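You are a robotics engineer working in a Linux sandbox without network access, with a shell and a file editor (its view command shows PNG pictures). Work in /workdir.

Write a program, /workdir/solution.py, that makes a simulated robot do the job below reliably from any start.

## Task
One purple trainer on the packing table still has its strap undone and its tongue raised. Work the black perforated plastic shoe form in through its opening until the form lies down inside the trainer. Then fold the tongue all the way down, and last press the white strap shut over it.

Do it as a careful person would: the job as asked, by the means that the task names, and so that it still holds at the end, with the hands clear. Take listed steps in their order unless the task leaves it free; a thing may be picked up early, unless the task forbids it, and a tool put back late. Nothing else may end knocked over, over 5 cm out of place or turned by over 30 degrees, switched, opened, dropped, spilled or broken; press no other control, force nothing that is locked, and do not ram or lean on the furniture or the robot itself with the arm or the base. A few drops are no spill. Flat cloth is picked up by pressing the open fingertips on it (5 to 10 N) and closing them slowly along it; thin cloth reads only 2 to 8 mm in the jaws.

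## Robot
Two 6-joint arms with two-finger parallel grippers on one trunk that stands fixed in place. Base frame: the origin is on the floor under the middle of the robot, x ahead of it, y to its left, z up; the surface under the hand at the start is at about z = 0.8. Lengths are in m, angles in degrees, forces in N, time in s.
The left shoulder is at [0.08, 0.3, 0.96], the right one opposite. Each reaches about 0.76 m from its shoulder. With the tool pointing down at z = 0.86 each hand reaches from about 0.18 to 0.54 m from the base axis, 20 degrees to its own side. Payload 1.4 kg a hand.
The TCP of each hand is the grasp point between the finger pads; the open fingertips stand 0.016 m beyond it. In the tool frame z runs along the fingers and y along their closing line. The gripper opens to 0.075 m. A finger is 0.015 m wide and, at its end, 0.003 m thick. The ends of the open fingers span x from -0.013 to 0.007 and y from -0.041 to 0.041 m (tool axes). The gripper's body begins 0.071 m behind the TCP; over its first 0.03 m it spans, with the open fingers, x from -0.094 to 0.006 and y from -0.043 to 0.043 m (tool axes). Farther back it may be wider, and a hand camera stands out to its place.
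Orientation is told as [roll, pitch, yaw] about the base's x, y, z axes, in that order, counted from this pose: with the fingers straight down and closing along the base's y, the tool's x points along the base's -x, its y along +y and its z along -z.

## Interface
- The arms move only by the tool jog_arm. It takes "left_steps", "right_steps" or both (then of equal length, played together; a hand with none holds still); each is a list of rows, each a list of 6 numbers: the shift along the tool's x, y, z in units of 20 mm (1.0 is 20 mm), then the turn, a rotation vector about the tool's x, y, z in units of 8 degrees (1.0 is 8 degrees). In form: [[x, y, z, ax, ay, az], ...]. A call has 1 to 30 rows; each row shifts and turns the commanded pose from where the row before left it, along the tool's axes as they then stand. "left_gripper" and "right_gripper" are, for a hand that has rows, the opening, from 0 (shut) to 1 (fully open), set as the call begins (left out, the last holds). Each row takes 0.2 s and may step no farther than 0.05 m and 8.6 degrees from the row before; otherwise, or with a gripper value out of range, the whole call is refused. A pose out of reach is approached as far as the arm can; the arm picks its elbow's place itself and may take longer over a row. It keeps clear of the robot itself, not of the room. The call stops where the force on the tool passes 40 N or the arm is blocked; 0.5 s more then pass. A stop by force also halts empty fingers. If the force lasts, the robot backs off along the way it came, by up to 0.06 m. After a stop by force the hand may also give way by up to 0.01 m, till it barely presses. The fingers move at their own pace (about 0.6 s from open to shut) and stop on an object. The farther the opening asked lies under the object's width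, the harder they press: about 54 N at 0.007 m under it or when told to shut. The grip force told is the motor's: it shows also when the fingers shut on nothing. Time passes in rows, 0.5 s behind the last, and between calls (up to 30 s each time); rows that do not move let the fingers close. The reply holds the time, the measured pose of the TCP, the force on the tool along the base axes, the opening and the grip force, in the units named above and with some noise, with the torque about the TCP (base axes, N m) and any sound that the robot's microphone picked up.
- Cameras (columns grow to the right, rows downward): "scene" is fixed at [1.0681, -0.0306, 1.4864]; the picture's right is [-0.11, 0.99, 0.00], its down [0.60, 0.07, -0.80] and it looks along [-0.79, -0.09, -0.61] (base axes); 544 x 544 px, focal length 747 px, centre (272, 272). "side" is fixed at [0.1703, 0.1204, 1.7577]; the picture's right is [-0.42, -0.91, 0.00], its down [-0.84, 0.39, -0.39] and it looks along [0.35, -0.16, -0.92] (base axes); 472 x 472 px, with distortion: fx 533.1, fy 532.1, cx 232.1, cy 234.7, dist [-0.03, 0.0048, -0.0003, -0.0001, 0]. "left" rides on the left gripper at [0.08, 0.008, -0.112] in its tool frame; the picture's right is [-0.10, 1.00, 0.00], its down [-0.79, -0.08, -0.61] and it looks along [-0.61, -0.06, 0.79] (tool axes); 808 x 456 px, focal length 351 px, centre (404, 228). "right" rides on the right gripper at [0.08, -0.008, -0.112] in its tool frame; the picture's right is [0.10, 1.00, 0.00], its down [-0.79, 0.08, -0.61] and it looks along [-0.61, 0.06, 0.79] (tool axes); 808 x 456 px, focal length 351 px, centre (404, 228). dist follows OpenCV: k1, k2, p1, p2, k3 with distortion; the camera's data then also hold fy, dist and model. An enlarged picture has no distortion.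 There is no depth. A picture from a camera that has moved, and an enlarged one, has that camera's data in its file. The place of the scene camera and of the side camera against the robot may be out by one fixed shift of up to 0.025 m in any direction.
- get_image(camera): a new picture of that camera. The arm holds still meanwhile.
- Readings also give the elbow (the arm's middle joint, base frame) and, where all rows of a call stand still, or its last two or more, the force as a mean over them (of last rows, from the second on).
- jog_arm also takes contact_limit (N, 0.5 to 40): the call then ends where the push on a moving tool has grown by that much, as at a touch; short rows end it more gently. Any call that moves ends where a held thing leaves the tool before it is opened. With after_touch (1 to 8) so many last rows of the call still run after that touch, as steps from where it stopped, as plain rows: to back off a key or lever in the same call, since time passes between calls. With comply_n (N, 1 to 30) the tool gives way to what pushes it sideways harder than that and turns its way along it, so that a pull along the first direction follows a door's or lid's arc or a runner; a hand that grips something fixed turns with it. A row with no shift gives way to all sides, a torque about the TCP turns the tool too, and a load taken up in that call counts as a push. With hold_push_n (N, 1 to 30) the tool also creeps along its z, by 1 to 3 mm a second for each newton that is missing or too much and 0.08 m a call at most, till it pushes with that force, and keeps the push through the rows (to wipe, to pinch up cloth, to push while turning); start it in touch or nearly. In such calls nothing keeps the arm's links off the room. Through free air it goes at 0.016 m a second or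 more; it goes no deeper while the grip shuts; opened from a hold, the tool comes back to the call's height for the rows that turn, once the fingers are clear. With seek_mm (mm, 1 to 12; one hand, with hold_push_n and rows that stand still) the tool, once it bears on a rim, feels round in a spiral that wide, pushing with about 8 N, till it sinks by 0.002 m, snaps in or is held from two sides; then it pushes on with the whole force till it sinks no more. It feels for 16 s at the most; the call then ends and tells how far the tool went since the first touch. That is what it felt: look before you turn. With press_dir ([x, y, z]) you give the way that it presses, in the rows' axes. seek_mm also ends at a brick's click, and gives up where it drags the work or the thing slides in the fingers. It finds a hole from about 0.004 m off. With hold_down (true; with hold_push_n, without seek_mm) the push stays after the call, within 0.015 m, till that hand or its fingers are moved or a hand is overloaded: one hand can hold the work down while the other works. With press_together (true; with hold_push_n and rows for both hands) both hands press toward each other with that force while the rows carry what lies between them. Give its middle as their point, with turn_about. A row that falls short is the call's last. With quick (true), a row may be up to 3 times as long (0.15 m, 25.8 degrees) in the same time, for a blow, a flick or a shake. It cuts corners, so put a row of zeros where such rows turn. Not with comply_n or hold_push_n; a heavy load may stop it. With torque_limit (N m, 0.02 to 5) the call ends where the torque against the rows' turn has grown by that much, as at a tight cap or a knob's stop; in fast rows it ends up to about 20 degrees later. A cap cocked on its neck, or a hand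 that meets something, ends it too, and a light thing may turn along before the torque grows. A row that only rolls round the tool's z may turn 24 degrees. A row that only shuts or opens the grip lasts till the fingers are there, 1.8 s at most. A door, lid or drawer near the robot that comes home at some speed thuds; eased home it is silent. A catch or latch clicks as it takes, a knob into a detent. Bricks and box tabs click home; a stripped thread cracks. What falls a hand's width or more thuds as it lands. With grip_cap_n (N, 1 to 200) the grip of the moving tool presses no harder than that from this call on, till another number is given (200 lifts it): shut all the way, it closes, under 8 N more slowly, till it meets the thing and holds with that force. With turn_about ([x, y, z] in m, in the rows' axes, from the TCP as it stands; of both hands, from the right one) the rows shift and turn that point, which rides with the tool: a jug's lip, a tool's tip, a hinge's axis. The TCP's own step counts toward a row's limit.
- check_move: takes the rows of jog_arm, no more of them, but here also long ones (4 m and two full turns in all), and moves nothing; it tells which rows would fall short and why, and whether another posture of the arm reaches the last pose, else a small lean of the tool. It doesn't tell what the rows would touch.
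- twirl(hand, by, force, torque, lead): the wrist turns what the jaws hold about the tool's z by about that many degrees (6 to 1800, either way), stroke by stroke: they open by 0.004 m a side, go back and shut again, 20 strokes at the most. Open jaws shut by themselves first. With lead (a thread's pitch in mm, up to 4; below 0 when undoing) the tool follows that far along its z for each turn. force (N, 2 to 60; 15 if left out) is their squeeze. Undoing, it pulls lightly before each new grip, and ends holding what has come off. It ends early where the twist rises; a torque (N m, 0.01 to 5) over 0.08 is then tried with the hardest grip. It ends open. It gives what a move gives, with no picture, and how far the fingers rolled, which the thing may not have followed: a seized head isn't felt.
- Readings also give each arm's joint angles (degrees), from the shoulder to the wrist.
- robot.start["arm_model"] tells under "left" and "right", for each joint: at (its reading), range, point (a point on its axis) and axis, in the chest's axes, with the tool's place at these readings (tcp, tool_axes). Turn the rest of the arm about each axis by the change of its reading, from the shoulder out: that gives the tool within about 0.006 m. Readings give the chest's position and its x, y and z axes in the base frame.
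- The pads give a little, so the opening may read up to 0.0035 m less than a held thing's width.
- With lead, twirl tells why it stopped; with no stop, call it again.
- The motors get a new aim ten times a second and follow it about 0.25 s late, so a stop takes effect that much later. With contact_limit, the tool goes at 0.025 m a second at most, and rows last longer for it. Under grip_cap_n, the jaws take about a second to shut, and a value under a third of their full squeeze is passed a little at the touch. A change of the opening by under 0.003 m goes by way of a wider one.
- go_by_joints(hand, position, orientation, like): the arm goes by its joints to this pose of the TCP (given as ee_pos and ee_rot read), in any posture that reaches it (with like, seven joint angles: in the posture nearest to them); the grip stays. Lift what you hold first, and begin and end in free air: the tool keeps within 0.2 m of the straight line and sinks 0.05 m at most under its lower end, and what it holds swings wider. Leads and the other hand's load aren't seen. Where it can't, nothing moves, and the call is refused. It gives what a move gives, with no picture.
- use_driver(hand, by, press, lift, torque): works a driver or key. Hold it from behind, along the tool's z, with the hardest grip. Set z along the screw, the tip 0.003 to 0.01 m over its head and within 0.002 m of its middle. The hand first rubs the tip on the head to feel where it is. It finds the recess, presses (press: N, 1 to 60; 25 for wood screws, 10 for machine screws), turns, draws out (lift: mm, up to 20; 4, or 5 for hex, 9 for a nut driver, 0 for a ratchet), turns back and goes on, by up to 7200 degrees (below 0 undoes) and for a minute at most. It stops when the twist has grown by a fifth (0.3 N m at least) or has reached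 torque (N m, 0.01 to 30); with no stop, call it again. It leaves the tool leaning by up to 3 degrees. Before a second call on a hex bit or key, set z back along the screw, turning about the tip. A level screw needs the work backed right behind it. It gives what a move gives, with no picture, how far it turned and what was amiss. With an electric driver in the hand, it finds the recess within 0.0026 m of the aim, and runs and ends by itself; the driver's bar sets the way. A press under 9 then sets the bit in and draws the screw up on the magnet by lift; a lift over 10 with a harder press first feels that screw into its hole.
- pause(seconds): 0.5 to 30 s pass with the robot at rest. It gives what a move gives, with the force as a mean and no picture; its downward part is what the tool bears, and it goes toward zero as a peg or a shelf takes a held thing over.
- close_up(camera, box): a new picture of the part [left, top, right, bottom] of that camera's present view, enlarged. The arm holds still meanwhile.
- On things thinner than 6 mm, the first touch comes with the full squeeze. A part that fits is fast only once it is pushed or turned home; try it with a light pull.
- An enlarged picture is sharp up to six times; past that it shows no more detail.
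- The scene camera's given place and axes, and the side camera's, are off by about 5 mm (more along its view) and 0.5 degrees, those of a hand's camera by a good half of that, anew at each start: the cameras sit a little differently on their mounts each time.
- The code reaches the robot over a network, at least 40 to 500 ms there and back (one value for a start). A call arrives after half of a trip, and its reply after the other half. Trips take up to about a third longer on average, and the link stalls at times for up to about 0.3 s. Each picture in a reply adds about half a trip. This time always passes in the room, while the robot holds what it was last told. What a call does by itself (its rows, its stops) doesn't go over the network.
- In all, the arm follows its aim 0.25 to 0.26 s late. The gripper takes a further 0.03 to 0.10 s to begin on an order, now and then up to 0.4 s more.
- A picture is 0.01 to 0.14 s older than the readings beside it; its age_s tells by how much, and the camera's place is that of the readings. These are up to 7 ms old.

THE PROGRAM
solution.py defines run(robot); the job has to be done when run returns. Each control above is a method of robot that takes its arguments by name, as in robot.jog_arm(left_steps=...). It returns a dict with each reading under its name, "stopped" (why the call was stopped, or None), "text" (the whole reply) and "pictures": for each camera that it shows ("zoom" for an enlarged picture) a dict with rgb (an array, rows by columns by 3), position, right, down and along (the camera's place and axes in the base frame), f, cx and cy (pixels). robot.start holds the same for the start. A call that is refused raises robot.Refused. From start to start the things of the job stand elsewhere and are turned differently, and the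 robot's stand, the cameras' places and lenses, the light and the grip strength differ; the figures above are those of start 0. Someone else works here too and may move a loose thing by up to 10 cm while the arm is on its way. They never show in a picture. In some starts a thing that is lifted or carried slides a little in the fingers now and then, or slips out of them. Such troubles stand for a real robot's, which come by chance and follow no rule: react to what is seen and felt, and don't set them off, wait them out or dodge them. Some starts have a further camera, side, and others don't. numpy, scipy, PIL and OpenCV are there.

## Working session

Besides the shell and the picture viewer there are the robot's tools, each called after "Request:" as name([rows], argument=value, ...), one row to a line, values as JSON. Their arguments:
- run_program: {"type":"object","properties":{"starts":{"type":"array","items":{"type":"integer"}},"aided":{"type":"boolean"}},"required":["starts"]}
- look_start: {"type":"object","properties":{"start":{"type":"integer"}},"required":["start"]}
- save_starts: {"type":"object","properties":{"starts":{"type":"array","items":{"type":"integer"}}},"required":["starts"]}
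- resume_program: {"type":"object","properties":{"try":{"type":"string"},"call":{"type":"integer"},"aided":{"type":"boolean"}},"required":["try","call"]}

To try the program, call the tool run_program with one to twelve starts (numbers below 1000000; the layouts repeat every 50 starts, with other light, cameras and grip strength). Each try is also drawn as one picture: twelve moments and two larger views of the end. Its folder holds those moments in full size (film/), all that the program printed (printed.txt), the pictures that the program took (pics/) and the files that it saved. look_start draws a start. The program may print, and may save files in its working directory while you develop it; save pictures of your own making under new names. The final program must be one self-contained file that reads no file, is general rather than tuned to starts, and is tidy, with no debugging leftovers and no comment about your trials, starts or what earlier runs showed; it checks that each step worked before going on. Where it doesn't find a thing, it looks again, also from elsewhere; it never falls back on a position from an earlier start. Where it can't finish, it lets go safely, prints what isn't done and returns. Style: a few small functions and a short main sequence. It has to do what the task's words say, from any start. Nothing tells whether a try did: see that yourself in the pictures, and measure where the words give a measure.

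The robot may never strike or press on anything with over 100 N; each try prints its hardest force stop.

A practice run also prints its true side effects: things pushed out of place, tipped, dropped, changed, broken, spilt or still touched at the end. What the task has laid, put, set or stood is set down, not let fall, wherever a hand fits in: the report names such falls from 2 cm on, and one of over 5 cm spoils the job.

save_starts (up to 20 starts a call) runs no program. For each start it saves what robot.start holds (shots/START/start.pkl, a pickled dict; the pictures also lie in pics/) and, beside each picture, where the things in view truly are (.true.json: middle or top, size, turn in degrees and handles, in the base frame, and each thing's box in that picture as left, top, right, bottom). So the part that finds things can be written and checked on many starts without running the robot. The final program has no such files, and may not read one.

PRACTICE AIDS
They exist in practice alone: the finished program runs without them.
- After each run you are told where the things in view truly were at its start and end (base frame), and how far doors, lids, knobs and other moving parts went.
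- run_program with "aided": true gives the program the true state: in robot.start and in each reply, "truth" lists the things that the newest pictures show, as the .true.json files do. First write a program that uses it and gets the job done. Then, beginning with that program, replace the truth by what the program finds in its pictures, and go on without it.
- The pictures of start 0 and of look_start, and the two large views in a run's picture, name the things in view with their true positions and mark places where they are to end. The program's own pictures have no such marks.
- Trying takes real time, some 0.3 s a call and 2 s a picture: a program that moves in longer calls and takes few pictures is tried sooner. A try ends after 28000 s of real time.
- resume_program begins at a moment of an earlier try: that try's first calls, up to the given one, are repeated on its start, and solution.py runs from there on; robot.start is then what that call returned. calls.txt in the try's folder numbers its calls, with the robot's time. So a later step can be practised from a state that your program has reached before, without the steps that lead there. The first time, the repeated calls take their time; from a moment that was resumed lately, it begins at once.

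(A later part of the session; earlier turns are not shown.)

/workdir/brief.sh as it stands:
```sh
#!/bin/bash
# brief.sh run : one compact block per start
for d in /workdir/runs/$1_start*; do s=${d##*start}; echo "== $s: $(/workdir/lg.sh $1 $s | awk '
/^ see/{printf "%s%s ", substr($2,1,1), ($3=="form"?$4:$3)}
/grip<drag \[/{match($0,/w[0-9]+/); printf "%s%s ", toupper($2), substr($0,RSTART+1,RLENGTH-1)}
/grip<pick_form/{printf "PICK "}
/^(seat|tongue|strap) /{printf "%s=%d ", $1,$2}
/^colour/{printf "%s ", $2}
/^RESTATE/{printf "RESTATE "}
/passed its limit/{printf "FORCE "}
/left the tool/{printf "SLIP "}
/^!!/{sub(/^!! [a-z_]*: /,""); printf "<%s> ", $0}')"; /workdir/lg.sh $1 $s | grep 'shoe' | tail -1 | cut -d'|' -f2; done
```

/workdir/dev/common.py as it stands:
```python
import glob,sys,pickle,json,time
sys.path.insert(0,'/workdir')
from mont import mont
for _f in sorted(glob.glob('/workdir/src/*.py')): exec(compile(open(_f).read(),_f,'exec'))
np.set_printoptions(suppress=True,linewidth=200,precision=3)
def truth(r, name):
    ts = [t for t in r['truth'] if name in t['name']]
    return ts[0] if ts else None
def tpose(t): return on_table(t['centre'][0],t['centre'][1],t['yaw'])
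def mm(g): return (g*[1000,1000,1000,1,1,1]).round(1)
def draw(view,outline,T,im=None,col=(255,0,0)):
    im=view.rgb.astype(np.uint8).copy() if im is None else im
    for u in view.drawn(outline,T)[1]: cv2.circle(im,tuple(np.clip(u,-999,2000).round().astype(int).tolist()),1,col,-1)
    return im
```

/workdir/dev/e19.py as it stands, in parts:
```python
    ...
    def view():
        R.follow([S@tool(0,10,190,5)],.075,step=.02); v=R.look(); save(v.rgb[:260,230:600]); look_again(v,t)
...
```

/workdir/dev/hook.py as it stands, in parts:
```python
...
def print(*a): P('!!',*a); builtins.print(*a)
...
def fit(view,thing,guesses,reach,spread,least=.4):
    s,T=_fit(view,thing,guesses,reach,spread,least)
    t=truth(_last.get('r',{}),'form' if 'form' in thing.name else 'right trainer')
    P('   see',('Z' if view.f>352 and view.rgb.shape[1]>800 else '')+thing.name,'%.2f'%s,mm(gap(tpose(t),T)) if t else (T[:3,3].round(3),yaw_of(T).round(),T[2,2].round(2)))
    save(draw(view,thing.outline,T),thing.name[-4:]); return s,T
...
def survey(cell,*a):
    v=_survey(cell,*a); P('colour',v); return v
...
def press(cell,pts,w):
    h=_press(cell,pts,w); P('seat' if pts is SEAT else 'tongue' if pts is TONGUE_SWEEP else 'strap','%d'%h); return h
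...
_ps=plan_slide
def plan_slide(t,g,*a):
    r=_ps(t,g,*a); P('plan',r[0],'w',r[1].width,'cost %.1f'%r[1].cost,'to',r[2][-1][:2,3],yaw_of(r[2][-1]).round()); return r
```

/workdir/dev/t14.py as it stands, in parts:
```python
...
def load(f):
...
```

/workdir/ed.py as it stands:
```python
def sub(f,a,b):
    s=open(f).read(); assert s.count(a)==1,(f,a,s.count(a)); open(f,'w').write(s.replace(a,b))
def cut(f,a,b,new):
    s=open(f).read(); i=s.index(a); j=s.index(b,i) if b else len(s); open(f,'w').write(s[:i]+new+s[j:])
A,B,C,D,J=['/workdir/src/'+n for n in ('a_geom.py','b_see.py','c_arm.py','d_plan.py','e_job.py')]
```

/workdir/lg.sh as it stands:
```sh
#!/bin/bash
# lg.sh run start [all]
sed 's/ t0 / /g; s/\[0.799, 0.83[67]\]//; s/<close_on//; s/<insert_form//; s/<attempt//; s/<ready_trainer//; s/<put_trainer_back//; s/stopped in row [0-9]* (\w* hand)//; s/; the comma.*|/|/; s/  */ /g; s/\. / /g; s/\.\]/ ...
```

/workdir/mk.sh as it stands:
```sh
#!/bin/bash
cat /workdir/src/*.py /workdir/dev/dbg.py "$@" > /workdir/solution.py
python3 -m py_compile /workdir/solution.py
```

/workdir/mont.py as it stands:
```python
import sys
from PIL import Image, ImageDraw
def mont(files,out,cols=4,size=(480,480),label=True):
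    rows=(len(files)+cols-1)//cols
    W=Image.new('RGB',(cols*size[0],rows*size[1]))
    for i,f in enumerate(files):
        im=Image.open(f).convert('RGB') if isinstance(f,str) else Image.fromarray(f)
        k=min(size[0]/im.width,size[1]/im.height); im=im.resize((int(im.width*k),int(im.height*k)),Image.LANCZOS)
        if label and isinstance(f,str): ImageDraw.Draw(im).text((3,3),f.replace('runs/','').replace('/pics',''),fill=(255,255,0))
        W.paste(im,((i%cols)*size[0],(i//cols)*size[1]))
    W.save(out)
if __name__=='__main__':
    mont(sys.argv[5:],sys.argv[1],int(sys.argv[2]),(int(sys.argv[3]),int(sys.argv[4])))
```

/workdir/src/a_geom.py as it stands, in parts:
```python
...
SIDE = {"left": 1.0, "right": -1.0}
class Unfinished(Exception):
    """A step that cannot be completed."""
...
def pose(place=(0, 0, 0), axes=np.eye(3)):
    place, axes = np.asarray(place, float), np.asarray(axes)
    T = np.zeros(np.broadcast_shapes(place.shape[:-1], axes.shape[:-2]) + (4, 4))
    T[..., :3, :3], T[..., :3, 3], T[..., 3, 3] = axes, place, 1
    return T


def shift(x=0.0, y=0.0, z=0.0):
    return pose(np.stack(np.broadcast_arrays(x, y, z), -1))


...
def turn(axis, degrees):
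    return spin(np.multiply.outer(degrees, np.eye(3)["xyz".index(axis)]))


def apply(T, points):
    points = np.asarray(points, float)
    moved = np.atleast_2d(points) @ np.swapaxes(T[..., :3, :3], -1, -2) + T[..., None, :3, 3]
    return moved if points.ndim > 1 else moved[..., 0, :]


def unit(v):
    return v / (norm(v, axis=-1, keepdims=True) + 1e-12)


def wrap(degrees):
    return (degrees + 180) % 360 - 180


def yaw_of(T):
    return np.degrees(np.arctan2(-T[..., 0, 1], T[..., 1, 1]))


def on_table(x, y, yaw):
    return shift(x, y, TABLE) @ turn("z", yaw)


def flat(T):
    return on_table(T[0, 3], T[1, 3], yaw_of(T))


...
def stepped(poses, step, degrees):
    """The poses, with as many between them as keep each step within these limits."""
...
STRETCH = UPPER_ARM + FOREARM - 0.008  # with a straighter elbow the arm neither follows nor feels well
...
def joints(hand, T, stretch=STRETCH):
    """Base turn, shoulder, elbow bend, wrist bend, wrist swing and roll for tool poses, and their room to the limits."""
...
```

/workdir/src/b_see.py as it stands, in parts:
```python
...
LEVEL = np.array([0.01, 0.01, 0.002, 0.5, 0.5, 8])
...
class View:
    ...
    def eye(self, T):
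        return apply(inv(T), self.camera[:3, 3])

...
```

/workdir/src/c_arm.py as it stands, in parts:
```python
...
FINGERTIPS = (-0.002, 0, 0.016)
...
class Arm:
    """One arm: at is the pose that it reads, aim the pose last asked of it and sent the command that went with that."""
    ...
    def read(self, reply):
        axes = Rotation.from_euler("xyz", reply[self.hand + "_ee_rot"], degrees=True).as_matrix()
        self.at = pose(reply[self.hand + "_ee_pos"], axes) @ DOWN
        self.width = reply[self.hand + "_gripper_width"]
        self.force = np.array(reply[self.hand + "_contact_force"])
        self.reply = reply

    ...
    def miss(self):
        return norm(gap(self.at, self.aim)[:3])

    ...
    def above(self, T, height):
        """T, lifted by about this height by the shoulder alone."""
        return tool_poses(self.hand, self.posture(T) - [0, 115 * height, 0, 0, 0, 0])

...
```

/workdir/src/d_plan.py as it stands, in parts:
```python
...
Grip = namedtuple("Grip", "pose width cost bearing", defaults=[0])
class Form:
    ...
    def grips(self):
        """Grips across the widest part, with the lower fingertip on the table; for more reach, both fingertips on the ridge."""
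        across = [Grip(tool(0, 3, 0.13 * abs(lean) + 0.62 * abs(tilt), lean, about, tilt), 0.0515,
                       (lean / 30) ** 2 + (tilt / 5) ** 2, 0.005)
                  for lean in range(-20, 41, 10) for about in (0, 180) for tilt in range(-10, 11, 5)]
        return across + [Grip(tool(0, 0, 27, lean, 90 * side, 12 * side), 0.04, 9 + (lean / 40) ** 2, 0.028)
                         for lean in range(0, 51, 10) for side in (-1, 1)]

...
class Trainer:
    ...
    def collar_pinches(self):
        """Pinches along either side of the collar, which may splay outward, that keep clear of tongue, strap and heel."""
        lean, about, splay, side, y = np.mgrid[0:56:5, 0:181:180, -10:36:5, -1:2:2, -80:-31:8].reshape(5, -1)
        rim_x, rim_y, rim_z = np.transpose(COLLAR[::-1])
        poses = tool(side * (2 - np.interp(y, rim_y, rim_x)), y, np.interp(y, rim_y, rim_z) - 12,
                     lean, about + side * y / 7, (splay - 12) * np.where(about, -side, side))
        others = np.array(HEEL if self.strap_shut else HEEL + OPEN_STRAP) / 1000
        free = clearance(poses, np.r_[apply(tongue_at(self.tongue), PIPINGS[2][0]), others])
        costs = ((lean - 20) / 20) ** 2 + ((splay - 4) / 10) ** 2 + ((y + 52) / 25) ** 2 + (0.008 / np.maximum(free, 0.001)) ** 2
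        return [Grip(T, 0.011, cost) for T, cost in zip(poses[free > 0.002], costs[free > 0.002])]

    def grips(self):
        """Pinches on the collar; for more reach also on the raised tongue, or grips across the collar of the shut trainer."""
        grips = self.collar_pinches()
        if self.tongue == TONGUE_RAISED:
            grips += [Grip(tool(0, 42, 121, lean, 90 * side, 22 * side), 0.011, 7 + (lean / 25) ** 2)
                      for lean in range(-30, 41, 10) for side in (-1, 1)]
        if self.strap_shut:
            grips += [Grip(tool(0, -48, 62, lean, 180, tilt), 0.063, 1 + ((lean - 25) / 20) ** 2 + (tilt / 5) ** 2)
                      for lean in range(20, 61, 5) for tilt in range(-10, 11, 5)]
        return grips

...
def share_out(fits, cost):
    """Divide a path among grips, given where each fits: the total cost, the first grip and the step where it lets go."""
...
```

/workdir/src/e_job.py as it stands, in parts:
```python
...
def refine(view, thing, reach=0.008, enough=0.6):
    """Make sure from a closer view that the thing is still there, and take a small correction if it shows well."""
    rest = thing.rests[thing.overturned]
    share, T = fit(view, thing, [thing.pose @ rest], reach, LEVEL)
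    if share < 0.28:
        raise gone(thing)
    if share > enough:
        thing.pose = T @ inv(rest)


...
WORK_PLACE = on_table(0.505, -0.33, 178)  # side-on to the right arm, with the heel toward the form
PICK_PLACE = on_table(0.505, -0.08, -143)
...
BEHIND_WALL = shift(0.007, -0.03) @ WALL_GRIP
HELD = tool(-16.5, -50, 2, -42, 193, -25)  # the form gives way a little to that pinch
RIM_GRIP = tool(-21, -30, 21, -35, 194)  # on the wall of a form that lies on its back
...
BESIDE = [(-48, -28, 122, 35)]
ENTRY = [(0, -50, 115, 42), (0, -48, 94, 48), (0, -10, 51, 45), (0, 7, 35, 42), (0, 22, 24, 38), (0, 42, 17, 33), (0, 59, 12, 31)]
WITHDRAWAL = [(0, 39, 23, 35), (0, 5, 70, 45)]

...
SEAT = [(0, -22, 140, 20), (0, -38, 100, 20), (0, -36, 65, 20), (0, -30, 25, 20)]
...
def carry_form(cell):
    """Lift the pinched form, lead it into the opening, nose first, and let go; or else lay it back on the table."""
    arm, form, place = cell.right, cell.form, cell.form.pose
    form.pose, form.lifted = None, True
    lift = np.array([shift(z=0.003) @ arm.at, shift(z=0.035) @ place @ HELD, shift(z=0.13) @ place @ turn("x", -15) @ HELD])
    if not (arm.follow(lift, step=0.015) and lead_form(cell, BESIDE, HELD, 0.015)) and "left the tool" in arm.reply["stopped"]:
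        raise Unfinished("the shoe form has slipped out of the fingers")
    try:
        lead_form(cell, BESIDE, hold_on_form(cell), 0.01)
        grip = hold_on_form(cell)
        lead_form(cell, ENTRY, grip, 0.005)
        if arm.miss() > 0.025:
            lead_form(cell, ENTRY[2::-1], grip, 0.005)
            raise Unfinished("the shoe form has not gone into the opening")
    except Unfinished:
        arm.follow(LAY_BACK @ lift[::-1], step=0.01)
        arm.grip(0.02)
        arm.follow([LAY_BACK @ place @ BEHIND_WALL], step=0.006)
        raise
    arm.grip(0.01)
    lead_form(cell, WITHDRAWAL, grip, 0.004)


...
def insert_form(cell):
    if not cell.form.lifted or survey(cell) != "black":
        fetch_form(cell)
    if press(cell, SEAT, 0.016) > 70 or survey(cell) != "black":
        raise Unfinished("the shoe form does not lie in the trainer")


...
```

```bash
cd /workdir && cat > ent.sh <<'EOF'
for d in runs/$1_start*; do s=${d##*start}; r=${d#runs/}; r=${r%_*}; echo "$s: $(./lg.sh $r $s | grep 'lead_form<carry\|grip<carry' | sed 's/.*carry_form[<a-z_]* //; s/shoe \[[^]]*\]//; s/\[\.[0-9]* [0-9.]*\]//; s/form//' | awk 'NR==1{sub(/.*\] y[-0-9]* /,""); printf "%s || ",$0; next} /\[-[345][0-9] /{next} {printf "%s || ",$0}')"; done
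EOF
./brief.sh 059; bash ent.sh 059
```

```text
== 101: t1.00 t.91 t.56 R8 f.89 f.95 f.98 L52 f.97 f.79 L51 t.92 purple f.97 f.83 f.88 t.73 f.90 t.75 SLIP seat=57 t.93 black t.92 black tongue=89 t.84 purple t.83 purple strap=86 t.81 white t.71 Z.75 t.62 R8 
 shoe [.501 -.069] -114 form [1 13 39] y2 t2 [.819 .86] tg -0 st -0.0
== 103: t.94 t.86 t.57 R7 f1.00 f.98 f.61 L52 t.91 purple f.97 f.89 f.88 t.78 f.84 t.79 SLIP seat=57 t.94 black t.94 black tongue=85 t.82 purple t.81 purple strap=90 t.81 white t.81 t.74 R70 
 shoe [.522 -.287] -6 form [1 9 40] y0 t2 [.819 .86] tg -0 st -0.0
== 104: t.95 t.90 t.85 R13 SLIP t.82 t.83 R7 f1.00 f1.00 f.93 L52 f1.00 f.93 L50 f1.00 f.76 L52 t.78 purple f.98 f.91 f.88 t.71 f.88 t.64 seat=89 <the form does not lie in the trainer> t.82 <the trainer is not at the work place> t.79 t.82 R7 t.83 black seat=54 t.84 black t.84 black tongue=83 t.81 purple t.81 purple strap=86 t.78 white t.83 t.80 R68 t.88 t.31 R65 
 shoe [.641 -.126] 87 form [3 10 40] y4 t2 [.819 .86] tg -0 st -0.0
== 107: t.93 t.90 t.81 R7 f1.00 f.95 f.80 L52 f1.00 f.72 L52 t.93 purple f1.00 f.88 f.96 t.80 f.94 t.82 SLIP seat=50 t.81 black t.93 black tongue=82 t.81 purple t.69 Z.80 purple strap=93 t.79 white t.81 t.78 R68 
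 shoe [.452 -.11] 12 form [1 7 40] y-4 t2 [.819 .86] tg -0 st -0.0
== 109: t.92 t.81 t.62 R8 f.92 f.94 f.74 L52 t.92 purple f.93 f.83 f.90 t.77 f.88 t.73 seat=60 t.92 black t.93 black tongue=88 t.81 purple t.79 purple strap=94 t.78 white t.72 Z.74 t.62 R9 
 shoe [.484 -.105] -140 form [1 0 40] y-2 t3 [.819 .861] tg -0 st 0.0
== 113: t.96 t.87 t.81 R7 f1.00 f.97 f.92 R52 f.96 f.82 L53 t.90 purple f.98 f.96 f.90 t.82 f.79 t.75 SLIP seat=53 t.89 black t.93 black tongue=82 t.80 purple t.79 purple strap=88 t.78 white t.80 t.76 R70 
 shoe [.554 -.266] 91 form [2 2 40] y0 t3 [.819 .86] tg -0 st -0.0
101: t34  || [2.3 5.1 3.1] w0 F3 |  178  [5 12 59] y-5 t26  || [1 3 0.6] w10 F1 |  178  [4 17 55] y-1 t22  || [0.3 0.3 -0.4] w10 F-4 |  178  [1 12 39] y1 t2  || 
103: t32  || [2.1 5.4 4 ] w0 F2 |  -177  [1 13 58] y-4 t25  || [2.8 3.4 4.3] w10 F3 |  -177  [2 16 56] y-3 t23  || [-1 -0.2 1.6] w10 F-2 |  -177  [1 9 40] y0 t2  || 
104: t30  tg 70.5 || [9.9 10 20.4] w1 F9 |  180  [-2 0 64] y-6 t24  tg 70.5 ci 10.7 || [12.3 2.8 20.4] w10 F6 |  -173  [2 13 54] y-5 t21  tg 70.6 || [0.6 -1.4 -0.5] w10 F-2 |  -172  [3 9 40] y4 t2  tg 70.6 || 
107: t31  || [-0.2 2.4 1.1] w1 F1 |  -173  [7 12 58] y-7 t25  || [-0 2 1.1] w10 F2 |  -173  [6 12 57] y-3 t24  || [-0.6 -2.2 -0.9] w10 F-2 |  -173  [2 6 40] y-3 t2  || 
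109: t34  || [4.5 4.7 5 ] w0 F4 |  -179  [3 9 61] y-5 t30  || [3.3 3.7 2.7] w9 F2 |  -179  [3 12 60] y-2 t27  || [-0.1 -0.7 -0.2] w9 F-2 |  -179  [3 -0 40] y-3 t3  || 
113: t30  || [-0 2.2 3.1] w1 F3 |  -175  [0 13 58] y-2 t24  || [2.8 2.4 5.3] w9 F3 |  -175  [0 13 58] y-2 t24  ci 7.5 || [-4.3 1.1 -2.8] w10 F-3 |  -175  [2 1 40] y0 t3  || 
```

```bash
cd /workdir && ./lg.sh 059 101 | grep -B1 -A2 "left the tool"; ./lg.sh 059 104 | head -16;  ./lg.sh 059 104 | sed -n '38,64p'; ./lg.sh 059 104 | tail -12
```

```text
173s r grip<press<press [0.6 0 -0.2] w16 F1 | 
181s r trace<press [0 -35 61] w16 F1 : the held thing left the tool| shoe [.507 -.333] 178 form [2 12 39] y2 t2 [.819 .86]
seat 57
187s r grip<survey<survey [-2.3 -0.1 -0.4] w75 F-2 | 
 see trainer .95 [15.8 9.5 0 0 0.1 -0.4]
plan right w .011 cost 7.2 to [.57 -0.2 ] 89.0
21s r travel<hover [0.7 -0.9 1.9] w41 F-5 | shoe [.644 -.12] 89 form [282 43 18] y-26 
 see trainer .90 [2.3 3.7 7 0 -2 -1.3]
 see trainer .85 [1.5 3.6 7 -0.1 -2.1 -1.3]
30s r grip<drag [2.3 0.3 4 ] w13 F-0 | shoe [.644 -.123] 84 form [280 68 18] y-21 
34s r drag<bring [0 0 0] w0 F-1 : the held thing left the tool; the comm | shoe [.572 -.188] 90 form [351 -34 18] y-27 tg 70.8
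36s r grip<drag<bring [0.2 -0.4 0 ] w41 F-1 | 
plan right w .011 cost 0.8 to [.505 -.33 ] 178.0
 see trainer .82 [5.6 0.8 6.3 -0.7 -0.7 -1 ]
 see trainer .83 [2.3 2.1 6.7 -0.8 -0.8 -1.3]
54s r grip<drag [0.9 1 1.9] w7 F-0 | shoe [.575 -.196] 95 form [355 -62 18] y-32 tg 70.8 co 5.7
60s r drag<bring [-0.5 0.2 -0.6] w7 F-2 | shoe [.511 -.327 .855] -177 t3 form [-121 -484 18] y-120 tg 70.8 co 6.4
63s r grip<drag<bring [-0.4 -0.7 -0.5] w41 F-0 | shoe [.51 -.325] -177 form [-121 -482 18] y-120 tg 70.5
 see form 1.00 [17 13 -0.2 -0 -0 0.6]
plan left w .0515 cost 1 to [0.5 .176] 64.0
 see form .98 [-2.7 13 11.1 -0 0 -0.6]
 see form .91 [-4.3 12.6 11.8 0 0 -0.2]
191s r pick_form<fetch_form [-0.3 -0.7 -0.3] w18 F-1 | shoe [.51 -.325] -177 form [-16 -250 18] y34 tg 70.5
194s r grip<pinch<pick_form [0.3 -1 0.2] w1 F1 | shoe [.51 -.325] -177 form [-19 -251 20] y32 t3 [.799 .841] tg 70.5
196s r grip<pinch<pick_form [0.4 -1.1 0.3] w1 F0 | 
199s r carry_form<fetch_form [0.9 -1.4 -1.8] w1 F-4 | shoe [.51 -.325] -177 form [-7 -257 147] y27 t12 [.917 .977] tg 70.5
202s r lead_form<carry_form [0.3 -1.7 1.3] w1 F-4 | shoe [.51 -.325] -177 form [-49 -71 157] y-10 t30 [.913 1.001] tg 70.5
 see form .88 [4.2 8.7 149.8 38.3 -3.6 6.8]
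 see trainer .71 [4 6.4 -4.6 -0.8 -0.6 0.2]
203s r lead_form<carry_form [-0.1 -1.6 -3 ] w1 F2 | shoe [.51 -.325] -177 form [-46 -69 151] y-7 t26 [.91 .992] tg 70.5
 see form .88 [3.5 11.2 144.2 34.2 -0.6 6.7]
 see trainer .64 [3.7 9 -3.9 -0.7 -0.6 0.3]
214s r lead_form<carry_form [9.9 10 20.4] w1 F9 | shoe [.517 -.324] 180 form [-2 0 64] y-6 t24 [.824 .905] tg 70.5 ci 10.7
216s r grip<carry_form<fetch_form [12.3 2.8 20.4] w10 F6 | shoe [.532 -.322] -173 form [2 13 54] y-5 t21 [.815 .892] tg 70.6
221s r lead_form<carry_form [0.6 -1.4 -0.5] w10 F-2 | shoe [.532 -.32] -172 form [3 9 40] y4 t2 [.819 .86] tg 70.6
223s r grip<press<press [0.4 -1.4 -0.2] w16 F-2 | 
seat 89
!! insert_form: the form does not lie in the trainer
237s r grip<survey<survey [0.6 -0.7 -1.8] w75 F2 | 
 see trainer .82 [6.7 -2.2 3.7 -0.5 -0.5 -0.5]
!! insert_form: the trainer is not at the work place
plan right w .011 cost 0.5 to [.505 -.33 ] 178.0
 see trainer .79 [0.7 -4.5 5.5 -1.7 -1.5 -0.6]
 see trainer .82 [0.2 -2.6 6.2 -1.7 -1.7 -0.4]
254s r grip<drag [-0.5 -0.4 0 ] w7 F1 | shoe [.535 -.318] -169 form [3 10 40] y4 t2 [.819 .86] tg 70.6 co 12.3
256s r drag<bring [3.2 -0.3 0.8] w7 F1 | shoe [.513 -.324] -178 form [2 9 40] y4 t2 [.819 .86] tg 70.6 co 13.1
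259s r grip<drag<bring [3.5 0.7 0.2] w41 F0 | shoe [.513 -.324] -178 form [2 9 40] y4 t2 [.819 .86] tg 70.6
 see trainer .83 [5.2 0.8 4.7 -1.2 -0.8 0.3]
 see trainer .80 [3.9 -0.5 3.8 -1.3 -0.8 0.3]
350s r grip<drag [-1.6 -0.9 -0.2] w68 F3 | shoe [.514 -.324] -178 form [3 9 40] y4 t2 [.819 .86] tg -0 st -0.0
356s r drag<bring [-1.3 -4.4 4 ] w68 F-1 | shoe [.556 -.217] 88 t1 form [3 10 40] y4 t2 [.819 .861] tg -0 st -0.0
360s r grip<drag<bring [-1 -5.7 4.7] w75 F-1 | shoe [.556 -.217] 88 form [2 10 40] y4 t2 [.819 .86] tg -0 st -0.0
plan right w .063 cost 2.6 to [.646 -.116] 88.0
 see trainer .88 [7.5 -2.1 4.1 -0.3 -2.6 -1 ]
 see trainer .31 [50.6 -1.6 7 -0.3 -2.8 -1.2]
370s r close_on<drag [5.2 0.6 8 ] w75 F3 | shoe [.556 -.218] 88 form [3 10 40] y4 t2 [.819 .86] tg -0 st -0.0
373s r grip<drag [5.5 1.9 6.9] w65 F4 | shoe [.555 -.22] 87 form [4 9 40] y4 t2 [.819 .86] tg -0 st -0 ci 0.4
376s r drag<bring [1.7 -4 2.1] w65 F0 | shoe [.641 -.125] 87 t1 form [2 10 40] y4 t2 [.819 .861] tg -0 st -0.0
378s r grip<drag<bring [2 -4.8 3.1] w75 F-0 | shoe [.641 -.126] 87 form [3 10 40] y4 t2 [.819 .86] tg -0 st -0.0
```

```bash
cd /workdir && ls runs/059_start104/d*.png | tail -3; python3 mont.py m.png 2 800 456 $(ls runs/059_start104/d*.png | tail -2)
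```

```text
runs/059_start104/d30_iner.png
runs/059_start104/d31_iner.png
runs/059_start104/d32_iner.png
```

View /workdir/m.png

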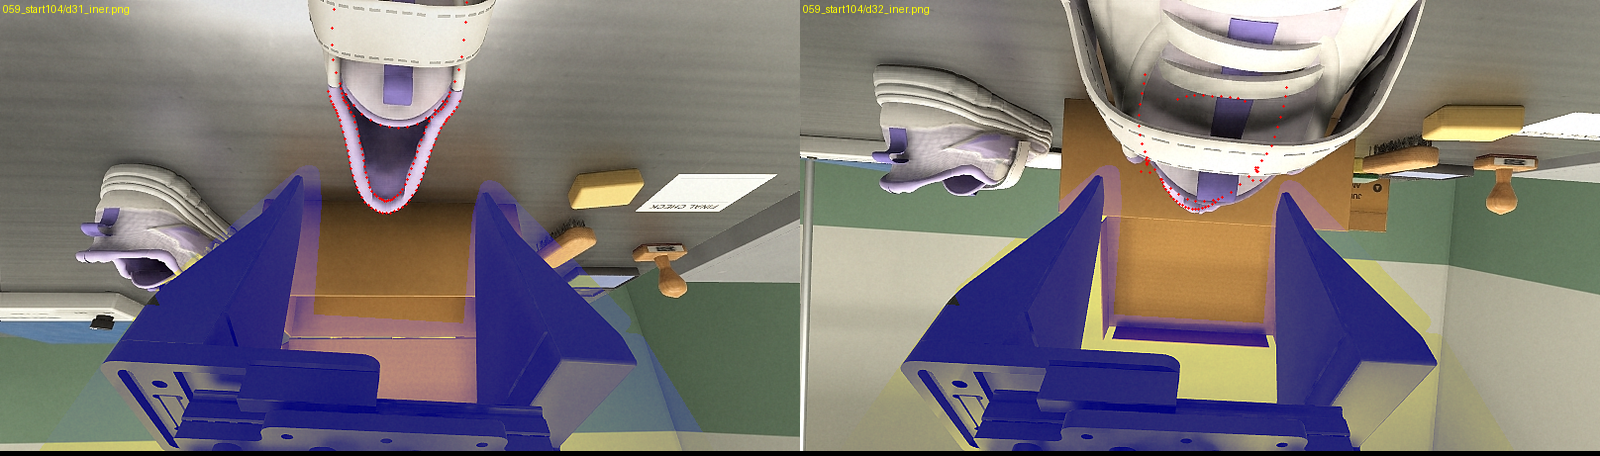

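```bash
cd /workdir && ./lg.sh 055 55 | head -9; ./lg.sh 055 55 | tail -14; cat dev/t8.py
```

```text
 see trainer .94 [14 1.3 -0.1 -0.2 -0.1 0.3]
plan right w .011 cost 9.6 to [.547 -.239] 16.0
21s r travel<hover [-0.4 1.6 0.7] w41 F2 | shoe [.643 -.197] 16 form [58 359 18] y-125 
 see trainer .69 [3.5 -7.4 -2.4 -0.3 1.4 0.3]
 see Ztrainer .69 [1.8 -6.6 -1.5 -0.2 1.5 0.5]
 see trainer .65 [5 -7.4 -1.9 -0.3 1.4 -0.3]
31s r grip<drag [0.9 0.4 5.9] w14 F0 | shoe [.643 -.198] 15 form [52 361 18] y-124 tg 70.1
34s r drag<bring [0.4 -0.2 -0.2] w12 F-0 | shoe [.547 -.237 .854] 14 t3 form [148 376 18] y-123 
36s r grip<drag<bring [0.4 0.6 -0.4] w42 F0 | shoe [.55 -.236] 14 form [145 376 18] y-123
colour white
plan right w .063 cost 1 to [.546 -.241] 16.0
 see trainer .84 [1 5.9 -4.4 0.6 1.1 -1.1]
 see trainer .71 [0.4 15 -5.3 0.6 1.1 -1.5]
289s r close_on<drag [-0.5 2.4 3.2] w75 F2 | shoe [.51 -.326] -178 form [3 -2 40] y-4 t3 [.819 .861] tg -0 st -0.0
292s r grip<drag [-2.5 2.7 -1 ] w68 F1 | shoe [.511 -.326] -178 form [3 -2 40] y-4 t3 [.819 .861] tg -0 st -0.0
300s r drag<bring [-7 -0.7 0.4] w68 F-1 | shoe [.533 -.229 .853] 17 t1 form [2 -1 41] y-4 t3 [.819 .862] tg -0 st -0.0
304s r grip<drag<bring [-7.3 -2 0.8] w75 F1 | shoe [.533 -.229] 17 form [3 -1 40] y-4 t3 [.819 .861] tg -0 st -0.0
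plan right w .011 cost 6.9 to [.648 -.204] 16.0
 see trainer .90 [-6.2 -1.3 -3.5 1.3 2.3 -0 ]
 see trainer .77 [-5.1 -2.3 -3.3 1 2.2 -0.3]
320s r grip<drag [4.9 0.3 4.1] w16 F3 | shoe [.542 -.232 .853] 9 t2 form [3 -1 41] y-5 t3 [.82 .862] tg -0 st 0.2 ci 0.8
323s r drag<bring [2.7 -1.2 -0.6] w8 F3 | shoe [.655 -.204 .864] 20 t33 form [7 3 54] y-1 t34 [.824 .885] tg -0 st -0.0
326s r grip<drag<bring [3.2 -1.7 -0.6] w42 F-0 | shoe [.676 -.204] 4 form [0 4 40] y1 t2 [.819 .86] tg -0 st -0.0
exec(open('dev/common.py').read())
def seq(t,a,b):
    t.pose=a; s=''
    for k in range(5):
        if near(t.pose,b,.03,8): break
        try: h,G,path=plan_slide(t,b)
        except Unfinished: return s+'X'
        cost=G.cost
        s+=h[0]+('%d'%min(9,cost) if cost>=3 else ''); t.pose=path[-1]
    return s
f=Form()
for x,y in ((.42,.05),(.56,0),(.61,0),(.61,.26),(.66,.1),(.62,-.15)):
    print('%.2f %5.2f'%(x,y),''.join(' %-6s'%seq(f,on_table(x,y,yaw),PICK_PLACE) for yaw in range(-180,180,30)))
t=Trainer(); t0=time.time()
for shut in (0,1):
  t.strap_shut=shut; t.tongue=0 if shut else 75; g=Trainer.grips(t); t.grips=lambda:g; print(len(g))
  for x,y in ((.45,-.1),(.52,-.03),(.57,-.15),(.6,-.05),(.62,-.2),(.645,-.12),(.66,-.05)):
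    print('%.2f %5.2f'%(x,y),''.join(' %-6s'%seq(t,*[on_table(x,y,yaw),WORK_PLACE][::1-2*shut]) for yaw in range(-180,180,30)))
print(time.time()-t0)
```

```bash
cd /workdir && cat > dev/t15.py <<'EOF'
exec(open('dev/common.py').read())
t=Trainer(); t.strap_shut=True; t.tongue=0
g=t.grips(); poses=np.array([k.pose for k in g]); w=np.array([k.width for k in g]); c=np.array([k.cost for k in g])
tips=apply(poses,FINGERTIPS); side=np.sign(tips[:,0]); 
splay=np.where(w<.02,12-side*np.degrees(np.arctan2(poses[:,0,2],-poses[:,2,2])),0)
roll=np.where(w<.02,12+side*np.degrees(np.arcsin(-poses[:,2,1]*np.sign(poses[:,0,1]))),0)
print(np.unique(roll.round()),np.unique((tips[:,1]*1000).round()))
xs=np.arange(.5,.72,.005)
for y in (-.25,-.15,-.05):
  for lim in (15,20,25,35):
    m=(roll<lim+1)&(c<10)
    print(y,lim,[int(1000*xs[np.any([joints(h,on_table(xs,y,yaw)@poses[m][:,None])[1]>8 for h in SIDE],(0,1))].max(initial=0)) for yaw in range(-180,180,30)])
t.pose=on_table(.546,-.241,16); h,G,p=plan_slide(t,on_table(.648,-.204,16)); k=[i for i in range(len(g)) if np.allclose(poses[i],G.pose)][0]; print(tips[k],roll[k],G.cost,G.pose)
import re
for s in range(20):
    S=json.load(open(glob.glob(f'shots/{s}/**/*scene.true.json',recursive=True)[0])); S=S if isinstance(S,list) else S.get('things',S)
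    u=[k for k in S if 'right trainer' in k['name']][0]; print(s,u['centre'][:2],u['yaw'],end=' | ')
EOF
python3 dev/t15.py
```

```text
[-10.  -5.   0.   5.  10.  15.  20.  25.  30.  35.] [-80. -72. -64. -56. -48. -40.]
-0.25 15 [625, 685, 715, 715, 715, 700, 635, 665, 715, 715, 715, 685]
-0.25 20 [645, 685, 715, 715, 715, 700, 635, 665, 715, 715, 715, 685]
-0.25 25 [665, 685, 715, 715, 715, 715, 655, 680, 715, 715, 715, 685]
-0.25 35 [680, 700, 715, 715, 715, 715, 675, 680, 715, 715, 715, 685]
-0.15 15 [620, 645, 700, 715, 715, 695, 645, 625, 690, 710, 710, 685]
-0.15 20 [640, 645, 715, 715, 715, 705, 645, 640, 690, 710, 710, 685]
-0.15 25 [660, 645, 715, 715, 715, 715, 645, 660, 690, 710, 710, 685]
-0.15 35 [670, 655, 715, 715, 715, 715, 655, 670, 690, 710, 710, 685]
-0.05 15 [610, 650, 670, 710, 715, 680, 630, 625, 640, 680, 680, 665]
-0.05 20 [610, 665, 675, 715, 715, 695, 630, 625, 640, 680, 680, 665]
-0.05 25 [630, 680, 680, 715, 715, 710, 630, 625, 640, 680, 680, 665]
-0.05 35 [630, 680, 690, 715, 715, 715, 640, 630, 640, 680, 680, 665]
[-0.022 -0.072  0.069] 25.000000000000007 6.908618712621723 [[-0.019  0.959  0.284 -0.027]
 [ 0.829  0.174 -0.531 -0.062]
 [-0.559  0.225 -0.798  0.08 ]
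 [ 0.     0.     0.     1.   ]]
0 [0.567, -0.144] 160.0 | 1 [0.51, -0.066] -111.0 | 2 [0.563, -0.23] -50.0 | 3 [0.524, -0.285] -6.0 | 4 [0.644, -0.12] 89.0 | 5 [0.643, -0.197] 16.0 | 6 [0.593, -0.196] -48.0 | 7 [0.452, -0.105] 12.0 | 8 [0.511, -0.279] 10.0 | 9 [0.482, -0.105] -137.0 | 10 [0.543, -0.149] -11.0 | 11 [0.565, -0.19] -90.0 | 12 [0.611, -0.186] 145.0 | 13 [0.557, -0.276] 90.0 | 14 [0.516, -0.039] 118.0 | 15 [0.587, -0.138] -62.0 | 16 [0.502, -0.205] 57.0 | 17 [0.586, -0.142] 119.0 | 18 [0.539, -0.231] 69.0 | 19 [0.555, -0.058] 127.0 | 
```

```bash
cd /workdir && for d in runs/043_* runs/05[1259]_start*; do s=${d##*start}; r=${d#runs/}; r=${r%_*}; ./lg.sh $r $s | grep ' drag<bring' | grep -v 'w5[0-9]\|w4[0-9]\|w75' | sed 's/.*bring \[[^]]*\]//; s/F[-0-9]*//; s/form \[[^]]*\] y[-0-9]*\( t[0-9]*\)\?\( \[[^]]*\]\)\?//; s/shoe \[[^]]*\] [-0-9]*//; s/tg -0 st [-0.]*/SHUT/; s/: the held[^|]*|/LEFT/' | tr -s ' |' ' ' | tr '\n' ';' | sed "s/^/$s:/"; echo; done | paste - - 
```

```text
51: w8 ci 2.1; w8 t9 SHUT2 ci 0.8;	53: w7 co 10.6; w71 t1 SHUT;
56: w8 t3 ci 1.2; w8 t3 SHUT1 ci 0.7;	57: w7 co 10.3; w6 t3 co 7.0;
58: w7 co 8.4; w68 t3 SHUT;	60: w8 t1 ci 3.1; w7 ci 0.6; w7 t8 co 5.9; w8 st 87.5 co 5.5;
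61: w8 ci 2.3; w9 t2 SHUT1 ci 0.6;	62: w6 t1 ; w39 LEFT ; w68 SHUT;
54: w14 t1 ; w7 t1 co 8.0; w68 SHUT; w69 SHUT;	57: w6 t1 co 10.6; w70 t1 SHUT;
60: w8 t3 ci 1.2; w69 t8 SHUT; w7 t7 SHUT1 co 0.7;	64: w7 co 4.9; w68 SHUT;
50: w7 ; w71 t1 SHUT;	52: w8 ci 2.4; w8 t4 SHUT2 ci 0.8;
55: w8 t5 ; w7 co 8.9; w69 t1 SHUT;	59: w8 t1 ci 0.8; w8 t5 SHUT3 ci 1.1;
60: w8 ci 8.3; w68 t8 SHUT; w8 t6 SHUT co 0.5;	63: w7 t3 co 7.6; w69 t2 SHUT1 co 0.5;
55: w12 t3 ; w7 co 10.8; w68 t1 SHUT; w8 t33 SHUT;	65: w8 ci 1.0; w9 t8 SHUT ci 0.4;
66: w7 t3 co 2.8; w67 t6 SHUT;	67: w7 co 8.8; w69 SHUT;
68: w7 t2 co 9.8; w70 SHUT;	69: w7 t4 co 5.5; w69 t3 SHUT;
101: w8 ci 1.4; w8 t7 SHUT1 ci 0.7;	103: w7 t1 co 10.9; w70 t2 SHUT;
104: w0 LEFT g 70.8; w7 t3 g 70.8 co 6.4; w7 tg 70.6 co 13.1; w68 t1 SHUT; w65 t1 SHUT;	107: w7 co 12.5; w68 t1 SHUT;
109: w8 t2 ci 1.2; w8 t6 SHUT3 ci 1.1;	113: w7 co 8.3; w70 t2 SHUT;
```

```bash
cd /workdir && cat > e_.py <<'EOF'
from ed import *
sub(J,'''    rest = thing.rests[thing.overturned]
    share, T = fit(view, thing, [thing.pose @ rest], reach, LEVEL)
''','''    if unit(view.eye(thing.pose) - thing.middle)[2] < 0.42:  # too flat a view to tell
        return
    rest = thing.rests[thing.overturned]
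    share, T = fit(view, thing, [thing.pose @ rest], reach, LEVEL)
''')
sub(D,'for lean in range(20, 61, 5) for tilt','for lean in range(20, 51, 5) for tilt')
sub(D,'''        costs = ((lean - 20) / 20) ** 2 + ((splay - 4) / 10) ** 2 + ((y + 52) / 25) ** 2 + (0.008 / np.maximum(free, 0.001)) ** 2
        return [Grip(T, 0.011, cost) for T, cost in zip(poses[free > 0.002], costs[free > 0.002])]
''','''        stiff = (y < -60) | self.strap_shut  # where the collar does not give, a splayed pinch tips the trainer
        usable = (free > 0.002) & (splay <= np.where(stiff, 15, 35))
        costs = np.square([(lean - 20) / 20, (splay - 4 + 5 * stiff) / 10, (y + 52) / 25, 0.008 / np.maximum(free, 0.001)]).sum(0)
        return [Grip(T, 0.011, cost) for T, cost in zip(poses[usable], costs[usable])]
''')
sub(J,'''    if press(cell, SEAT, 0.016) > 70 or survey(cell) != "black":''','''    colour = survey(cell)
    if press(cell, SEAT, 0.016) > 70 or colour != "black":''')
sub(J,'if arm.miss() > 0.025:','if arm.miss() > 0.04:')
sub(J,'(0, 22, 24, 38), (0, 42, 17, 33), (0, 59, 12, 31)]','(2, 22, 24, 38), (2, 42, 17, 33), (2, 59, 12, 31)]')
sub(J,'WITHDRAWAL = [(0, 39, 23, 35)','WITHDRAWAL = [(2, 39, 23, 35)')
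EOF
python3 e_.py && cat > dev/t16.py <<'EOF'
exec(open('dev/common.py').read())
S=pickle.load(open('shots/0/start.pkl','rb'))
class R: start=S
a=Arm(R,'right')
def el(T,P,mid): return unit(apply(inv(P),(T@a.camera)[:3,3])-mid)[2].round(2)
print('pick',el(a.above(PICK_PLACE@BEHIND_WALL,.012),PICK_PLACE,Form.middle),'rim',el(a.above(PICK_PLACE@RIM_GRIP,.03),PICK_PLACE,Form.middle))
*n,p=BESIDE[0]; print('beside',el(WORK_PLACE@pose(np.divide(n,1000))@turn('x',-p)@shift(y=-.0535)@HELD,WORK_PLACE,Trainer.middle))
for t in Form(),Trainer():
    e=np.array([el(shift(z=.035)@g.pose,np.eye(4),t.middle) for g in t.grips()]); print((e<.42).mean(),e.min())
EOF
python3 dev/t16.py; python3 dev/t8.py; python3 dev/smoke.py 2 && ./mk.sh dev/hook.py
```

```text
pick 0.91 rim 0.97
beside 1.0
0.024390243902439025 0.39
0.12749615975422426 0.21
0.42  0.05  l      r      r      l      l      l      ll     ll     ll     rl     rl     l     
0.56  0.00  l      l      l      l      l      rl     rl     ll     rl     rl     rl     rl    
0.61  0.00  r9l    l      l      l      rl     rl     l9l    ll     ll     rl     rl     rl    
0.61  0.26  l4l    l      l      l      l      l      l4l    ll     ll     ll     ll     ll    
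0.66  0.10  l9l    l5     l      l      l5l    l9l    l9l    l5l    ll     ll     l5l    l9l   
0.62 -0.15  r9l    r9     r      rl     rl     rl     r9rl   r9ll   rl     rl     rl     rl    
1302
0.45 -0.10  r      r      r      r      r      r      r      r      r      r      r      r     
0.52 -0.03  r      r      r      r      r      r      rr     rr     rr     r      r      r     
0.57 -0.15  r      r      r      r      r      r      rr     rr     r      r      r      r     
0.60 -0.05  r3     lr     r      r      r      r      rr     r9r    r8r    r7r    r3     r3    
0.62 -0.20  r      r      r      r      r      rr     rr     rr     rr     r      r      r     
0.65 -0.12  r5     l5r    r      r      r      rr     r3r    r9r    r8r    r7r    r5r    r4    
0.66 -0.05  r8     l4r    lr     r      r      rr     r9r    r9r    r9r    r7r    r8r    r8    
283
0.45 -0.10  r      r      r      r      r      r      r      r      r      r      r      r     
0.52 -0.03  r      r      r      r      r      r      rr     rr     r      r      r      r     
0.57 -0.15  r      r      r      r      r      r      rr     r      r      r      r      r     
0.60 -0.05  r6     rl5    r      r      r      r      rr     rr9    rr3    r      r      r     
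0.62 -0.20  r5     r      r      r      r      rr     rr     rr5    r      r      r      r     
0.65 -0.12  r9r9r9r9r9 r3     r      r      r      rr     rr3    rr9r9r9r9 rr6    r      r      r3    
0.66 -0.05  r9r9r9r9r9 rl8l8l8l8 r3     r      r      rr3    rr9    rr9r9rr rr6r6r6r6 rr3    r      rrr6  
24.430255889892578
{'the tongue is not down': 1, 'the strap is not shut': 1, 'the fingers have missed the trainer': 1}
```

```bash
cd /workdir && cat > e_.py <<'EOF'
from ed import *
cut(D,'def plan_slide(',None,'''def slide_paths(thing, goal):
    """The straight way to the goal, or the ways that turn the thing left and right at its hub, where there is room."""
    start = flat(thing.pose)
    shorter = wrap(yaw_of(goal) - yaw_of(start))
    turnings = [on_table(*thing.hub[:2, 3], yaw_of(start) + np.linspace(0, angle, 4))
                for angle in (shorter, shorter - np.copysign(360, shorter))]
    return [stepped([start, *turning, goal], 0.015, 6) for turning in (turnings if abs(shorter) > 30 else [[]])]


def plan_slide(thing, goal):
    """The hand, grip and path for the first leg of the thing's way to the goal."""
    grips, plans = thing.grips(), []
    poses, _, costs, _ = map(np.array, zip(*grips))
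    for failed in thing.failed_grips:
        costs += 4 * (norm((poses - failed) * [2, 2, 2, 40], axis=(1, 2)) < 1)
    for path, extra in product(slide_paths(thing, goal), (0, 0.012, 0.024, 0.036)):  # for extra reach the fingers lean outward
        room = np.concatenate([joints(hand, path @ poses[:, None], STRETCH + extra)[1] for hand in SIDE])
        total, first, end = share_out(room > 8, np.tile(costs, 2))
        hand, grip = divmod(first, len(grips))
        plans.append((total + len(path) / 20 + 700 * extra, list(SIDE)[hand], grips[grip], path[:end + 1]))
    total, *plan = min(plans, key=lambda plan: plan[0])
    if not np.isfinite(total):
        raise Unfinished(f"the {thing.name} is out of reach")
    return plan


''')
EOF
python3 e_.py; python3 dev/t8.py; python3 dev/smoke.py 2 && ./mk.sh dev/hook.py
```

```text
0.42  0.05  l      r      r      l      l      l      ll     ll     ll     rl     rl     l     
0.56  0.00  l      l      l      l      l      rl     rl     ll     rl     rl     rl     rl    
0.61  0.00  r9l    l      l      l      rl     rl     l9l    ll     ll     rl     rl     rl    
0.61  0.26  l4l    l      l      l      l      l      l4l    ll     ll     ll     ll     ll    
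0.66  0.10  l9l    l5     l      l      l5l    l9l    l9l    l5l    ll     ll     l5l    l9l   
0.62 -0.15  r9l    r9     r      rl     rl     rl     r5l    r9ll   rl     rl     rl     rl    
1302
0.45 -0.10  r      r      r      r      r      r      r      r      r      r      r      r     
0.52 -0.03  r      r      r      r      r      r      rr     rr     rr     r      r      r     
0.57 -0.15  r      r      r      r      r      r      rr     rr     r      r      r      r     
0.60 -0.05  r3     lr     r      r      r      r      rr     r9r    r8r    r7r    r3     r3    
0.62 -0.20  r      r      r      r      r      rr     rr     rr     rr     r      r      r     
0.65 -0.12  r5     l5r    r      r      r      rr     r3r    r9r    r8r    r7r    r5r    r4    
0.66 -0.05  r8     l4r    lr     r      r      rr     r9r    r9r    r9r    r7r    r8r    r8    
283
0.45 -0.10  r      r      r      r      r      r      r      r      r      r      r      r     
0.52 -0.03  r      r      r      r      r      r      rr     rr     r      r      r      r     
0.57 -0.15  r      r      r      r      r      r      rr     r      r      r      r      r     
0.60 -0.05  r6     rl5    r      r      r      r      rr     rr9    rr3    r      r      r     
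0.62 -0.20  r5     r      r      r      r      rr     rr     rr5    r      r      r      r     
0.65 -0.12  r6     r3     r      r      r      rr     rr3    rr9    rr6    r      r      r3    
0.66 -0.05  r9     rl8    r3     r      r      rr3    rr3    rr9X   rr6    rr3    r      r6    
69.2690315246582
{'the tongue is not down': 1, 'the strap is not shut': 1, 'the fingers have missed the trainer': 1}
```

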